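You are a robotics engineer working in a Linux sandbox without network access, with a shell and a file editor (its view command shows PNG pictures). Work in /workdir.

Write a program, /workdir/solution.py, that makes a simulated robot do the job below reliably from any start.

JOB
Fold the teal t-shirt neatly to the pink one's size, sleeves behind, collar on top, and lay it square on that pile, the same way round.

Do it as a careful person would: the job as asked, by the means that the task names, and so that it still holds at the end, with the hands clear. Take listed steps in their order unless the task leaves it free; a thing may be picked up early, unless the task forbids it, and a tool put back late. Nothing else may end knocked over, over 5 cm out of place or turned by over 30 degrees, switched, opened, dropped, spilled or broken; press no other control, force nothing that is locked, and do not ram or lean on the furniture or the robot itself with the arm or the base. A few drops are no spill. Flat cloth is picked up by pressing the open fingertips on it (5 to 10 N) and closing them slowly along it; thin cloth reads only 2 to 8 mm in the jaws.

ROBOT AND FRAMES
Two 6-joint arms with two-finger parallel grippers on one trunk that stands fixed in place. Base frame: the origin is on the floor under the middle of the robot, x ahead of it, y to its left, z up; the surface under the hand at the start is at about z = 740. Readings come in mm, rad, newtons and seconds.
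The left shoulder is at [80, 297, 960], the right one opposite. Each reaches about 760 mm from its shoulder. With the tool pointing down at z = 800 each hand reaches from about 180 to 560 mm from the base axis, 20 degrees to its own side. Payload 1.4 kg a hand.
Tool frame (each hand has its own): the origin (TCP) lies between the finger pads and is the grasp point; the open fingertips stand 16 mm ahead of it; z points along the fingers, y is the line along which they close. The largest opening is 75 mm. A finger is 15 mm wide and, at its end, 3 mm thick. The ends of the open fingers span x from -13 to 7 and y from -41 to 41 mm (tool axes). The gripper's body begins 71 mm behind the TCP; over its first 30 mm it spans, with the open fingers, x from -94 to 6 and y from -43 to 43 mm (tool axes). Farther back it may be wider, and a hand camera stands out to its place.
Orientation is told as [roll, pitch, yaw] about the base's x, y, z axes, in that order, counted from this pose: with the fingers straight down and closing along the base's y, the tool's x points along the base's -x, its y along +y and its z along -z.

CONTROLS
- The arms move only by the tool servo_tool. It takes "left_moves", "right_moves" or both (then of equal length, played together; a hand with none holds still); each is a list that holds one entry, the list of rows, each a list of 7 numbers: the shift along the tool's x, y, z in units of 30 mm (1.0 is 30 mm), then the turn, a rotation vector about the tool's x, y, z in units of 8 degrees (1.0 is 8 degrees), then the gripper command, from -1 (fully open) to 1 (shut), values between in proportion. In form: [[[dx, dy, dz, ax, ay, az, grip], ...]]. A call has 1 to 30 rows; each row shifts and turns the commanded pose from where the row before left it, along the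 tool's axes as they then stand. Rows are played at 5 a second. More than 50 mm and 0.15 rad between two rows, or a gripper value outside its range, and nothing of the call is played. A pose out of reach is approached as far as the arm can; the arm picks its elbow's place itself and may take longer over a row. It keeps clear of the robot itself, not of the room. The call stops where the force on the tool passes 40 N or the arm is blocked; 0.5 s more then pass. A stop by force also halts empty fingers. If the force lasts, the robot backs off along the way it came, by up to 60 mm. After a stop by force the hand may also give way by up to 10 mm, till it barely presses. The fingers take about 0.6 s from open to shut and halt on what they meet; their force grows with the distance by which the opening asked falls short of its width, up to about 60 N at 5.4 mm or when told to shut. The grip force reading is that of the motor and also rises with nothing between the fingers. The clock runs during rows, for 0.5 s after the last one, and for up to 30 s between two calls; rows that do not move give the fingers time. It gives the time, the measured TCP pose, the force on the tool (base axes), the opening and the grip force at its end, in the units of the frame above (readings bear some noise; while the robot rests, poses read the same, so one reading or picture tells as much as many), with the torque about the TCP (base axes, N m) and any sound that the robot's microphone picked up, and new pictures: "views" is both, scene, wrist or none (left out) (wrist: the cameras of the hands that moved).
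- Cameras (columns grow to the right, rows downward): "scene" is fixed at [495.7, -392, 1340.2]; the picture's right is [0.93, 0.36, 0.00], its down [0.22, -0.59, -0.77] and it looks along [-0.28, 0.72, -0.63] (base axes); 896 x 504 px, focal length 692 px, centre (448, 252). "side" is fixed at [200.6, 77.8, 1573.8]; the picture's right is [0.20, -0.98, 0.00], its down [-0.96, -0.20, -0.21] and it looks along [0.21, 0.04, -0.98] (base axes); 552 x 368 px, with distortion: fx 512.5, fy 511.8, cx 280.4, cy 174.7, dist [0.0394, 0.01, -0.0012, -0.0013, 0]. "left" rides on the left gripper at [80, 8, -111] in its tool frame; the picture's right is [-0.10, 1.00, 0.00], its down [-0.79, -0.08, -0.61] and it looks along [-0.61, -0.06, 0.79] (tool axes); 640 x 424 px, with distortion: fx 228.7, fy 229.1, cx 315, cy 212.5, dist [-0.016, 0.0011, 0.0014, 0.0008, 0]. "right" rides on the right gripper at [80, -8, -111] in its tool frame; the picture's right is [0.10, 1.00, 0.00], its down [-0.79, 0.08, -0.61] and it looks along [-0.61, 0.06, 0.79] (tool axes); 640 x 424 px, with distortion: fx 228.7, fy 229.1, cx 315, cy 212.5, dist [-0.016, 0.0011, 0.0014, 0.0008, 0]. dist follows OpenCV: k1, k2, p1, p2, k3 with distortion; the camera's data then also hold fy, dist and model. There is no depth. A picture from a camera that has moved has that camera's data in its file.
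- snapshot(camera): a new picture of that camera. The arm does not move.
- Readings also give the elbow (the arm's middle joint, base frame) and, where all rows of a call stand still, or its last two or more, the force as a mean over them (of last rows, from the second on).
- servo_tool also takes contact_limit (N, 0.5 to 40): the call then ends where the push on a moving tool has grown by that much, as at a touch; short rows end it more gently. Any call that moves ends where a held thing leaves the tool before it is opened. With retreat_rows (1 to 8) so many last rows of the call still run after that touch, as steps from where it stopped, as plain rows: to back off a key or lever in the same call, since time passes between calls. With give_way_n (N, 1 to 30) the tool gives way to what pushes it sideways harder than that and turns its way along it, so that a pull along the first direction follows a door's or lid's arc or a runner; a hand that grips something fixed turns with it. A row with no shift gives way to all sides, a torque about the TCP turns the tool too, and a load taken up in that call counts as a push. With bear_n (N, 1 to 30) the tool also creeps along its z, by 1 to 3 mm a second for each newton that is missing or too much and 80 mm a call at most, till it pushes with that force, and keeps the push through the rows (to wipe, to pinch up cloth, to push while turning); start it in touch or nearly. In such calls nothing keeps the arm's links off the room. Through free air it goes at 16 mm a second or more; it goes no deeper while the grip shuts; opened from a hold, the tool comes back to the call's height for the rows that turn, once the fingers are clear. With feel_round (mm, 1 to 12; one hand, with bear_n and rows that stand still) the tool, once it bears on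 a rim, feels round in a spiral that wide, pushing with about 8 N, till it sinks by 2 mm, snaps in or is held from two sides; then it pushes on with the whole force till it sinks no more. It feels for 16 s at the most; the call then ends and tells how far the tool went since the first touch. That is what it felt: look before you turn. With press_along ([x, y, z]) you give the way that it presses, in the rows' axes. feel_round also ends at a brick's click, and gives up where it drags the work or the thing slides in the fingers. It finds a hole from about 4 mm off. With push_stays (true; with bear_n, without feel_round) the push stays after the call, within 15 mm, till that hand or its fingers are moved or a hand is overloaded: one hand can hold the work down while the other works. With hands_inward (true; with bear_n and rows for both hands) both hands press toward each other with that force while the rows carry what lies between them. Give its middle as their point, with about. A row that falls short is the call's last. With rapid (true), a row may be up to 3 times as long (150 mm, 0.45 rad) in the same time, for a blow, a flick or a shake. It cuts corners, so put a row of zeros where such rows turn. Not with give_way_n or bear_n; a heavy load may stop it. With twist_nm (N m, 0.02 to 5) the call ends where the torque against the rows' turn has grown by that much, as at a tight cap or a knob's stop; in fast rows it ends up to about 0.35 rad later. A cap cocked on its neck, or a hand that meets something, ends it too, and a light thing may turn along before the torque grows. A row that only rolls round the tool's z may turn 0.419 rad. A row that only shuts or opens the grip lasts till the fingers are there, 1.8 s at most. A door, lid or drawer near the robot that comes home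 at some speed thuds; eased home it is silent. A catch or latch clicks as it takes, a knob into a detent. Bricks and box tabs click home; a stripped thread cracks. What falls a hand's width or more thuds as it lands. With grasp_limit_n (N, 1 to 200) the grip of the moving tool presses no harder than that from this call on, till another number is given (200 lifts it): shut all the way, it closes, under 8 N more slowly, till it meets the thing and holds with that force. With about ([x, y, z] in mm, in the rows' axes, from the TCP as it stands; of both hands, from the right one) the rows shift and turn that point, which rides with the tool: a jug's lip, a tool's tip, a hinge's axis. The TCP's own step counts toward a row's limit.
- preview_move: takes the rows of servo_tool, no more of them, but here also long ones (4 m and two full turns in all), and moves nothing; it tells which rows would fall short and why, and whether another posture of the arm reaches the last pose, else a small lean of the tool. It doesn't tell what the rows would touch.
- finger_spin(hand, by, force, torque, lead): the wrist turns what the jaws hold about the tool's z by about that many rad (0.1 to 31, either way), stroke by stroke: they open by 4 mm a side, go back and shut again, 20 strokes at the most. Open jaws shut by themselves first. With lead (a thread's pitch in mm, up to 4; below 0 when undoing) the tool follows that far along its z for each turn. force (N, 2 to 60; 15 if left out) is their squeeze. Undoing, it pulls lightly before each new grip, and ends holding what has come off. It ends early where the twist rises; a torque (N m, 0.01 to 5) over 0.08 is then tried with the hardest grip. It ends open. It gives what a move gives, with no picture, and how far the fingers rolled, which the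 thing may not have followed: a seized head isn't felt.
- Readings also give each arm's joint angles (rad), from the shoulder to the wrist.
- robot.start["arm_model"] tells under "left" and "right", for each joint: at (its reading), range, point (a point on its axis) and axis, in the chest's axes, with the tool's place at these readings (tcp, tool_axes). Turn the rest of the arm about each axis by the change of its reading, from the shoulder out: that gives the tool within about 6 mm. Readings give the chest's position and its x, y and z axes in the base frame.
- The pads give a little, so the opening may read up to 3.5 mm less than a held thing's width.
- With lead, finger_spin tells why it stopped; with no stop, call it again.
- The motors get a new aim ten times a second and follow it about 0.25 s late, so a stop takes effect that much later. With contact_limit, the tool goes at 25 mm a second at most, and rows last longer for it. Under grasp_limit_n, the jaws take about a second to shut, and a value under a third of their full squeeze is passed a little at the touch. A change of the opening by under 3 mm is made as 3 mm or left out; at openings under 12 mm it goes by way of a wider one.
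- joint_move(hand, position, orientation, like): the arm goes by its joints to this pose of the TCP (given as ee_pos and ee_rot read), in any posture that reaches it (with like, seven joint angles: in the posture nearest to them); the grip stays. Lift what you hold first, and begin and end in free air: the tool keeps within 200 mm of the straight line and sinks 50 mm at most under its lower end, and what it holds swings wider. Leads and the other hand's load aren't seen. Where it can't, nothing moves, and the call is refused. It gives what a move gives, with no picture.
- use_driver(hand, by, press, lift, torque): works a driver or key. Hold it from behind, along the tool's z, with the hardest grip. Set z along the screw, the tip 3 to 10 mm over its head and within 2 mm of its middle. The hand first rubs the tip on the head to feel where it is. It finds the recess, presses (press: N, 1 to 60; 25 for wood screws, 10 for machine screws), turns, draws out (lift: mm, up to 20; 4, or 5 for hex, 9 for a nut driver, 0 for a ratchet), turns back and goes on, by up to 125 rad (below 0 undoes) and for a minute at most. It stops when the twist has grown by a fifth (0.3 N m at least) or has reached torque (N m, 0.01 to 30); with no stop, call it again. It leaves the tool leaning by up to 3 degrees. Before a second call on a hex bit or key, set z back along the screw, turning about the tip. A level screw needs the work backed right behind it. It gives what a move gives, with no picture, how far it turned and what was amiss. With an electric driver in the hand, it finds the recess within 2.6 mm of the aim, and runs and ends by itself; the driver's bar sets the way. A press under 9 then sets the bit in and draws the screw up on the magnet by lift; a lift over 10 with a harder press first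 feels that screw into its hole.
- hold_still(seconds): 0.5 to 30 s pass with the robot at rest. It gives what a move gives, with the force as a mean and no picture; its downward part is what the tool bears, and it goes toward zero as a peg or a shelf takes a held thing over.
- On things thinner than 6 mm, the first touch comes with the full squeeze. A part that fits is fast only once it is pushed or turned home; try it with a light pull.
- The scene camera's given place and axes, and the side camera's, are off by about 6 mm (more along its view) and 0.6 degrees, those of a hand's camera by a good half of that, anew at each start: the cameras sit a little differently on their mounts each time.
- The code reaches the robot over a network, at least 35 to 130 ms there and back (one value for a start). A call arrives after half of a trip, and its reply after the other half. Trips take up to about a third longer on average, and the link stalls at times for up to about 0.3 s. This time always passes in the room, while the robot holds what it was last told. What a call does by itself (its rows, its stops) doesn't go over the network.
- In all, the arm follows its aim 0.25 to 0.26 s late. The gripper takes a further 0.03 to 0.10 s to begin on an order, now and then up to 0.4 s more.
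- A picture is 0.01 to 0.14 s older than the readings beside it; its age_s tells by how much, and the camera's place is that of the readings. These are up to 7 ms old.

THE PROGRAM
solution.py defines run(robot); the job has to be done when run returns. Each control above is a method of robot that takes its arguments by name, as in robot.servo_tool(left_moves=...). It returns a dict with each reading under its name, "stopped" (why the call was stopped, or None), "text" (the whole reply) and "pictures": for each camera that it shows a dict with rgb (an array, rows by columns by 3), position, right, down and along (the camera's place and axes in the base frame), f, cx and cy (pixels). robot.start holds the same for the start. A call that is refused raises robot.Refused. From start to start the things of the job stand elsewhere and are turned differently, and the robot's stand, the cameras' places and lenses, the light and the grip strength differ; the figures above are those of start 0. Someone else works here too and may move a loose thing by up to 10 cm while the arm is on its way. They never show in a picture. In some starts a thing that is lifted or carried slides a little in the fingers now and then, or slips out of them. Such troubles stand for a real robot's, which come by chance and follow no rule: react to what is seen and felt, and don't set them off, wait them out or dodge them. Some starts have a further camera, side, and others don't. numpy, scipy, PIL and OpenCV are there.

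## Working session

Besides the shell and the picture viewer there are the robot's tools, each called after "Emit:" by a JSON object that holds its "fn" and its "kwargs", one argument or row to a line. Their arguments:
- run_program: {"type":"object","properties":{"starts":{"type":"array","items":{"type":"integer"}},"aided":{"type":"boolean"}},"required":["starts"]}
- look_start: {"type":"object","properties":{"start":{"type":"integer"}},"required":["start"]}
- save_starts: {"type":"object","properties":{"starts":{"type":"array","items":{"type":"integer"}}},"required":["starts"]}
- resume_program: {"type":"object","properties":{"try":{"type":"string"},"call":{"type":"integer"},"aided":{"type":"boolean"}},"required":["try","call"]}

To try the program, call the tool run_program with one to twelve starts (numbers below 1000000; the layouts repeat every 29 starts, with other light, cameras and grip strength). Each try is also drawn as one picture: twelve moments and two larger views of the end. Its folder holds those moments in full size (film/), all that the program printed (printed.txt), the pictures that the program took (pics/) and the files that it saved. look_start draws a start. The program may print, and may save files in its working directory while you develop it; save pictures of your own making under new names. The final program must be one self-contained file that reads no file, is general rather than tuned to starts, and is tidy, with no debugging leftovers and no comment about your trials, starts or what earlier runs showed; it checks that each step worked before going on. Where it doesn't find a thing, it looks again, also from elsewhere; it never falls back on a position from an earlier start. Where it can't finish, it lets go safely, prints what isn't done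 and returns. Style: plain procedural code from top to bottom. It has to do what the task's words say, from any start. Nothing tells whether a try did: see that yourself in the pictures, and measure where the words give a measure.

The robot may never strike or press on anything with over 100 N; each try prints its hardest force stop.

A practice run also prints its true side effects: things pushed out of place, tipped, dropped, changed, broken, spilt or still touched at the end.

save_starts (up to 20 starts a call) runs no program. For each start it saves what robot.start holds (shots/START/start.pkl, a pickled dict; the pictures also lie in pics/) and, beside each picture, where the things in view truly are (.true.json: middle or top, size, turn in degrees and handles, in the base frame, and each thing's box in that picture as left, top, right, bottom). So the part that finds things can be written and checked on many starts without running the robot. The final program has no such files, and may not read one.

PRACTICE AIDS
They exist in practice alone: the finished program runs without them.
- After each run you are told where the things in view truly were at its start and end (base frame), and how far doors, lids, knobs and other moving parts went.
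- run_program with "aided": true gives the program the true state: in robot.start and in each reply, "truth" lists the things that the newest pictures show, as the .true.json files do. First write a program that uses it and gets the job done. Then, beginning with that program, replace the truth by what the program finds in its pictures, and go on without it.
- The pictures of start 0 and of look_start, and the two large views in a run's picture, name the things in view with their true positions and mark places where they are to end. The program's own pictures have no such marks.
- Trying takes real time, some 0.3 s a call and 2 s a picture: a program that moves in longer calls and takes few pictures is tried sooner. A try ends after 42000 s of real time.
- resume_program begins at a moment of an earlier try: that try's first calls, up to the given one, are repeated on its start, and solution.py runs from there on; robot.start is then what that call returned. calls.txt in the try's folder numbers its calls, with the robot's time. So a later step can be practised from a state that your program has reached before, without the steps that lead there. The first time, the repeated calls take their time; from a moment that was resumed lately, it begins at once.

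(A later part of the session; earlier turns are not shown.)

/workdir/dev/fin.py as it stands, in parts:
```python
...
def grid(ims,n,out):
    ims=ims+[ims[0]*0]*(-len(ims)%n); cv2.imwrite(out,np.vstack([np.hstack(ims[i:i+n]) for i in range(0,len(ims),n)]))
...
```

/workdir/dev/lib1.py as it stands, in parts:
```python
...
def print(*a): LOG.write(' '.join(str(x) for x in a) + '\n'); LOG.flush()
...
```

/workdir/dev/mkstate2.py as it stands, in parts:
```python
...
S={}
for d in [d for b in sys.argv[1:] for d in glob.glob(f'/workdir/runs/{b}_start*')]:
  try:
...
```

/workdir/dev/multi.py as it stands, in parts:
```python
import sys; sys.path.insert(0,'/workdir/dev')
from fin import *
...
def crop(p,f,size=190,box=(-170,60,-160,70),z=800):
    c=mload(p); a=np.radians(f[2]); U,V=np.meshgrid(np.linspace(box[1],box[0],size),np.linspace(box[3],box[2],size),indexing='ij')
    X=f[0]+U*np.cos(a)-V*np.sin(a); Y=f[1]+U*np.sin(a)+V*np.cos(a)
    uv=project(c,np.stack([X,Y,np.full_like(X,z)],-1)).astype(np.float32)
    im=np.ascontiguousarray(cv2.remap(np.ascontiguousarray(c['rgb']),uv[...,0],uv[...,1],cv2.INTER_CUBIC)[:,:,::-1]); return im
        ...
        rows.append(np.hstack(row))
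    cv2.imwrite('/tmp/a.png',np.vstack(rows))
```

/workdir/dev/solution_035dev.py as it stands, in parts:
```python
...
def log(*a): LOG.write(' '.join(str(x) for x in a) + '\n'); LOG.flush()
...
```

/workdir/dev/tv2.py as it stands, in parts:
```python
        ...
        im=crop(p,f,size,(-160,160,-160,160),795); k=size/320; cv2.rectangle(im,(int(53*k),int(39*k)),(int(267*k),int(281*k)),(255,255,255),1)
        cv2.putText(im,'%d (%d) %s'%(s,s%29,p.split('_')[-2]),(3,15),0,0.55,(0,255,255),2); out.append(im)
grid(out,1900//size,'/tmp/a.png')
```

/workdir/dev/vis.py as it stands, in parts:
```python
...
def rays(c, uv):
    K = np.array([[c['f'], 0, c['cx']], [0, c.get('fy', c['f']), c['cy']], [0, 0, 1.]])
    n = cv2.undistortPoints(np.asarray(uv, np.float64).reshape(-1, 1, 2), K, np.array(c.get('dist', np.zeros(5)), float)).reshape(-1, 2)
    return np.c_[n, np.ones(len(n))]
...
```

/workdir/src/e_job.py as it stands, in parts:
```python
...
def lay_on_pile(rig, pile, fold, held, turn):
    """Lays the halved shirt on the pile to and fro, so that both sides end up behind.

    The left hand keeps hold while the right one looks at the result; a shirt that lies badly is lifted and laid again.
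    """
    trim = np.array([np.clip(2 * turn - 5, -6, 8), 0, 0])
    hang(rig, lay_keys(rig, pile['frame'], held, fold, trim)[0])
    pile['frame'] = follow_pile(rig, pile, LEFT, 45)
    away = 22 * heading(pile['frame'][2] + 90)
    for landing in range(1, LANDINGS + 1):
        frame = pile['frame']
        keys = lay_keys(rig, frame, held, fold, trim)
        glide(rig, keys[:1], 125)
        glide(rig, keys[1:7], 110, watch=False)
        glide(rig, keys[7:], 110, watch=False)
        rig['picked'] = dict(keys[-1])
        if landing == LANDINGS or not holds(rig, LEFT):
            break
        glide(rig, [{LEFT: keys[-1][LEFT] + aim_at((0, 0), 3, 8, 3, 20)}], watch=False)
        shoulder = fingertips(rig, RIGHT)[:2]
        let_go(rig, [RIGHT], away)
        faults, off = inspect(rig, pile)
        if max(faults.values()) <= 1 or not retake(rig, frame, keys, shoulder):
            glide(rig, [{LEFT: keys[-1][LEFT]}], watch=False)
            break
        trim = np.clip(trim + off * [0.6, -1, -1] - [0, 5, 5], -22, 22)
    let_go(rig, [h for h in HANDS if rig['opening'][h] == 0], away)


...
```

Emit:
{"fn": "run_program", "kwargs": {
  "starts": [193,196,197,198,200,201,205,204,182,209,215,194]
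}}

```text
start 193: the simulator could not run this start; take another

start 196: the simulator could not run this start; take another

start 197: the simulator could not run this start; take another

start 198: the program ran to its end; ended at 183 s after 103 calls; force stops 0; side effects: none; picture: runs/040_start198/film.png
truly, at the start (base frame, mm): teal t-shirt middle [435.0, 121.0, 742.0], its own corners (two of the hem, then the upper outer ends) [[174.0, 302.0, 742.0], [177.0, -63.0, 743.0], [564.0, -153.0, 743.0], [560.0, 396.0, 743.0]], the middle of its top edge [659.0, 122.0, 742.0], 100% lying open; folded pink t-shirt middle [334.0, -294.0, 771.0], turned -95.0 degrees; folded grey t-shirt middle [332.0, -295.0, 750.0], turned -97.0 degrees
truly, at the end (base frame, mm): teal t-shirt middle [321.0, -293.0, 793.0], its own corners (two of the hem, then the upper outer ends) [[440.0, -251.0, 783.0], [441.0, -343.0, 783.0], [342.0, -260.0, 782.0], [359.0, -308.0, 790.0]], the middle of its top edge [438.0, -296.0, 790.0], 30% lying open; folded pink t-shirt middle [334.0, -294.0, 771.0], turned -95.0 degrees; folded grey t-shirt middle [332.0, -295.0, 750.0], turned -97.0 degrees
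truly, parts that move: white card box inner wall turns from 90 (shut) to 0 (open) degrees: 0 at the start, 0 to 0 on the way, 0 at the end; white card box wall top turns from 90 (shut) to 0 (open) degrees: 0 at the start, 0 to 0 on the way, 0 at the end; white card box front wall turns from 90 (shut) to 0 (open) degrees: -0 at the start, -0 to -0 on the way, -0 at the end; white card box left front ear turns from 90 (shut) to 0 (open) degrees: 0 at the start, 0 to 0 on the way, 0 at the end; white card box left side turns from 90 (shut) to 0 (open) degrees: 0 at the start, 0 to 0 on the way, 0 at the end; white card box back wall turns from 90 (shut) to 0 (open) degrees: -0 at the start, -0 to -0 on the way, -0 at the end; white card box left back ear turns from 90 (shut) to 0 (open) degrees: 0 at the start, 0 to 0 on the way, 0 at the end; white card box right front ear turns from 90 (shut) to 0 (open) degrees: 0 at the start, 0 to 0 on the way, 0 at the end
Its far, left, near and right edges lie 6, 8, 2 and 10 mm beyond those of the pink shirt.
Its far, left, near and right edges lie 4, 8, 6 and 8 mm beyond those of the pink shirt.
Done: the teal t-shirt lies folded on the pile.

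start 200: the program ran to its end; ended at 184 s after 103 calls; force stops 0; side effects: none; picture: runs/040_start200/film.png
truly, at the start (base frame, mm): teal t-shirt middle [447.0, 95.0, 742.0], its own corners (two of the hem, then the upper outer ends) [[187.0, 277.0, 742.0], [187.0, -87.0, 743.0], [574.0, -180.0, 743.0], [574.0, 369.0, 743.0]], the middle of its top edge [671.0, 95.0, 742.0], 100% lying open; folded pink t-shirt middle [360.0, -336.0, 771.0], turned -76.0 degrees; folded grey t-shirt middle [359.0, -327.0, 750.0], turned -79.0 degrees
truly, at the end (base frame, mm): teal t-shirt middle [353.0, -333.0, 791.0], its own corners (two of the hem, then the upper outer ends) [[436.0, -231.0, 783.0], [480.0, -326.0, 782.0], [343.0, -297.0, 782.0], [391.0, -306.0, 782.0]], the middle of its top edge [468.0, -303.0, 794.0], 31% lying open; folded pink t-shirt middle [360.0, -336.0, 771.0], turned -76.0 degrees; folded grey t-shirt middle [359.0, -326.0, 750.0], turned -79.0 degrees
truly, parts that move: white card box inner wall turns from 90 (shut) to 0 (open) degrees: 0 at the start, 0 to 0 on the way, 0 at the end; white card box wall top turns from 90 (shut) to 0 (open) degrees: 0 at the start, 0 to 0 on the way, 0 at the end; white card box front wall turns from 90 (shut) to 0 (open) degrees: -0 at the start, -0 to -0 on the way, -0 at the end; white card box left front ear turns from 90 (shut) to 0 (open) degrees: 0 at the start, 0 to 0 on the way, 0 at the end; white card box left side turns from 90 (shut) to 0 (open) degrees: 0 at the start, 0 to 0 on the way, 0 at the end; white card box back wall turns from 90 (shut) to 0 (open) degrees: -0 at the start, -0 to -0 on the way, -0 at the end; white card box left back ear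 turns from 90 (shut) to 0 (open) degrees: 0 at the start, 0 to 0 on the way, 0 at the end; white card box right front ear turns from 90 (shut) to 0 (open) degrees: 0 at the start, 0 to 0 on the way, 0 at the end
Its far, left, near and right edges lie 15, -3, -4 and 8 mm beyond those of the pink shirt.
Its far, left, near and right edges lie 14, 6, 4 and 9 mm beyond those of the pink shirt.
Done: the teal t-shirt lies folded on the pile.

start 201: the simulator could not run this start; take another

start 205: the simulator could not run this start; take another

start 204: the program ran to its end; ended at 225 s after 124 calls; force stops 0; side effects: none; picture: runs/040_start204/film.png
truly, at the start (base frame, mm): teal t-shirt middle [432.0, 127.0, 742.0], its own corners (two of the hem, then the upper outer ends) [[169.0, 304.0, 742.0], [176.0, -61.0, 743.0], [564.0, -145.0, 743.0], [553.0, 404.0, 743.0]], the middle of its top edge [656.0, 132.0, 742.0], 100% lying open; folded pink t-shirt middle [324.0, -346.0, 771.0], turned -90.0 degrees; folded grey t-shirt middle [321.0, -343.0, 750.0], turned -92.0 degrees
truly, at the end (base frame, mm): teal t-shirt middle [314.0, -348.0, 793.0], its own corners (two of the hem, then the upper outer ends) [[422.0, -271.0, 783.0], [432.0, -377.0, 783.0], [303.0, -328.0, 782.0], [362.0, -336.0, 782.0]], the middle of its top edge [431.0, -338.0, 788.0], 30% lying open; folded pink t-shirt middle [324.0, -346.0, 771.0], turned -90.0 degrees; folded grey t-shirt middle [321.0, -343.0, 750.0], turned -92.0 degrees
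truly, parts that move: white card box inner wall turns from 90 (shut) to 0 (open) degrees: 0 at the start, 0 to 0 on the way, 0 at the end; white card box wall top turns from 90 (shut) to 0 (open) degrees: 0 at the start, 0 to 0 on the way, 0 at the end; white card box right front ear turns from 90 (shut) to 0 (open) degrees: 0 at the start, 0 to 0 on the way, 0 at the end; white card box front wall turns from 90 (shut) to 0 (open) degrees: -0 at the start, -0 to -0 on the way, -0 at the end; white card box left front ear turns from 90 (shut) to 0 (open) degrees: 0 at the start, 0 to 0 on the way, 0 at the end; white card box right side turns from 90 (shut) to 0 (open) degrees: 0 at the start, 0 to 0 on the way, 0 at the end; white card box left side turns from 90 (shut) to 0 (open) degrees: 0 at the start, 0 to 0 on the way, 0 at the end; white card box right back ear turns from 90 (shut) to 0 (open) degrees: 0 at the start, 0 to 0 on the way, 0 at the end
Its far, left, near and right edges lie 12, 0, -1 and -10 mm beyond those of the pink shirt.
Its far, left, near and right edges lie 6, 5, 0 and 15 mm beyond those of the pink shirt.
Its far, left, near and right edges lie 6, 11, 2 and 17 mm beyond those of the pink shirt.
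Not done: it is not of the pink shirt's size.

start 182: the simulator could not run this start; take another

start 209: the program ran to its end; ended at 221 s after 124 calls; force stops 0; side effects: none; picture: runs/040_start209/film.png
truly, at the start (base frame, mm): teal t-shirt middle [450.0, 137.0, 742.0], its own corners (two of the hem, then the upper outer ends) [[204.0, 338.0, 742.0], [178.0, -25.0, 743.0], [556.0, -146.0, 743.0], [596.0, 402.0, 743.0]], the middle of its top edge [673.0, 121.0, 742.0], 100% lying open; folded pink t-shirt middle [360.0, -296.0, 771.0], turned -100.0 degrees; folded grey t-shirt middle [358.0, -299.0, 750.0], turned -102.0 degrees
truly, at the end (base frame, mm): teal t-shirt middle [347.0, -301.0, 791.0], its own corners (two of the hem, then the upper outer ends) [[453.0, -253.0, 783.0], [442.0, -346.0, 783.0], [329.0, -280.0, 783.0], [399.0, -297.0, 784.0]], the middle of its top edge [469.0, -315.0, 786.0], 30% lying open; folded pink t-shirt middle [360.0, -296.0, 771.0], turned -100.0 degrees; folded grey t-shirt middle [358.0, -299.0, 750.0], turned -102.0 degrees
truly, parts that move: white card box inner wall turns from 90 (shut) to 0 (open) degrees: 0 at the start, 0 to 0 on the way, 0 at the end; white card box wall top turns from 90 (shut) to 0 (open) degrees: 0 at the start, 0 to 0 on the way, 0 at the end; white card box right front ear turns from 90 (shut) to 0 (open) degrees: 0 at the start, 0 to 0 on the way, 0 at the end; white card box front wall turns from 90 (shut) to 0 (open) degrees: -0 at the start, -0 to -0 on the way, -0 at the end; white card box left front ear turns from 90 (shut) to 0 (open) degrees: 0 at the start, 0 to 0 on the way, 0 at the end; white card box left side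 turns from 90 (shut) to 0 (open) degrees: 0 at the start, 0 to 0 on the way, 0 at the end; white card box back wall turns from 90 (shut) to 0 (open) degrees: -0 at the start, -0 to -0 on the way, -0 at the end; white card box left back ear turns from 90 (shut) to 0 (open) degrees: 0 at the start, 0 to 0 on the way, 0 at the end
Its far, left, near and right edges lie 4, 6, -1 and 0 mm beyond those of the pink shirt.
Its far, left, near and right edges lie 4, 3, 0 and 15 mm beyond those of the pink shirt.
Its far, left, near and right edges lie 4, 4, 1 and 13 mm beyond those of the pink shirt.
Done: the teal t-shirt lies folded on the pile.

start 215: the program ran to its end; ended at 196 s after 106 calls; force stops 0; side effects: none; picture: runs/040_start215/film.png
truly, at the start (base frame, mm): teal t-shirt middle [447.0, 95.0, 742.0], its own corners (two of the hem, then the upper outer ends) [[187.0, 277.0, 742.0], [187.0, -87.0, 743.0], [574.0, -180.0, 743.0], [574.0, 369.0, 743.0]], the middle of its top edge [671.0, 95.0, 742.0], 100% lying open; folded pink t-shirt middle [310.0, -290.0, 771.0], turned -90.0 degrees; folded grey t-shirt middle [307.0, -287.0, 750.0], turned -93.0 degrees
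truly, at the end (base frame, mm): teal t-shirt middle [303.0, -294.0, 794.0], its own corners (two of the hem, then the upper outer ends) [[407.0, -251.0, 783.0], [428.0, -349.0, 782.0], [286.0, -288.0, 782.0], [339.0, -281.0, 782.0]], the middle of its top edge [416.0, -294.0, 789.0], 30% lying open; folded pink t-shirt middle [310.0, -290.0, 771.0], turned -90.0 degrees; folded grey t-shirt middle [307.0, -287.0, 750.0], turned -93.0 degrees
truly, parts that move: white card box inner wall turns from 90 (shut) to 0 (open) degrees: 0 at the start, 0 to 0 on the way, 0 at the end; white card box wall top turns from 90 (shut) to 0 (open) degrees: 0 at the start, 0 to 0 on the way, 0 at the end; white card box front wall turns from 90 (shut) to 0 (open) degrees: -0 at the start, -0 to -0 on the way, -0 at the end; white card box left front ear turns from 90 (shut) to 0 (open) degrees: 0 at the start, 0 to 0 on the way, 0 at the end; white card box left side turns from 90 (shut) to 0 (open) degrees: 0 at the start, 0 to 0 on the way, 0 at the end; white card box back wall turns from 90 (shut) to 0 (open) degrees: -0 at the start, -0 to -0 on the way, -0 at the end; white card box left back ear turns from 90 (shut) to 0 (open) degrees: 0 at the start, 0 to 0 on the way, 0 at the end; white card box right front ear turns from 90 (shut) to 0 (open) degrees: 0 at the start, 0 to 0 on the way, 0 at the end
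Its far, left, near and right edges lie 5, 3, 1 and 14 mm beyond those of the pink shirt.
Its far, left, near and right edges lie 3, 13, 2 and 19 mm beyond those of the pink shirt.
Not done: it is not of the pink shirt's size.

start 194: the program ran to its end; ended at 185 s after 103 calls; force stops 0; side effects: none; picture: runs/040_start194/film.png
truly, at the start (base frame, mm): teal t-shirt middle [487.0, 140.0, 742.0], its own corners (two of the hem, then the upper outer ends) [[233.0, 330.0, 742.0], [222.0, -35.0, 743.0], [606.0, -139.0, 743.0], [622.0, 410.0, 743.0]], the middle of its top edge [711.0, 133.0, 742.0], 100% lying open; folded pink t-shirt middle [441.0, -340.0, 771.0], turned -86.0 degrees; folded grey t-shirt middle [440.0, -334.0, 750.0], turned -89.0 degrees
truly, at the end (base frame, mm): teal t-shirt middle [443.0, -339.0, 795.0], its own corners (two of the hem, then the upper outer ends) [[549.0, -280.0, 783.0], [555.0, -370.0, 783.0], [452.0, -294.0, 782.0], [473.0, -339.0, 786.0]], the middle of its top edge [557.0, -325.0, 789.0], 27% lying open; folded pink t-shirt middle [441.0, -340.0, 771.0], turned -86.0 degrees; folded grey t-shirt middle [440.0, -334.0, 750.0], turned -89.0 degrees
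truly, parts that move: white card box inner wall turns from 90 (shut) to 0 (open) degrees: 0 at the start, 0 to 0 on the way, 0 at the end; white card box wall top turns from 90 (shut) to 0 (open) degrees: 0 at the start, 0 to 0 on the way, 0 at the end; white card box front wall turns from 90 (shut) to 0 (open) degrees: -0 at the start, -0 to -0 on the way, -0 at the end; white card box left front ear turns from 90 (shut) to 0 (open) degrees: 0 at the start, 0 to 0 on the way, 0 at the end; white card box left side turns from 90 (shut) to 0 (open) degrees: 0 at the start, 0 to 0 on the way, 0 at the end; white card box back wall turns from 90 (shut) to 0 (open) degrees: -0 at the start, -0 to -0 on the way, -0 at the end; white card box left back ear turns from 90 (shut) to 0 (open) degrees: 0 at the start, 0 to 0 on the way, 0 at the end; white card box right front ear turns from 90 (shut) to 0 (open) degrees: 0 at the start, 0 to 0 on the way, 0 at the end
Its far, left, near and right edges lie 16, -4, -4 and -1 mm beyond those of the pink shirt.
Its far, left, near and right edges lie 14, -2, 0 and 2 mm beyond those of the pink shirt.
Done: the teal t-shirt lies folded on the pile.
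```

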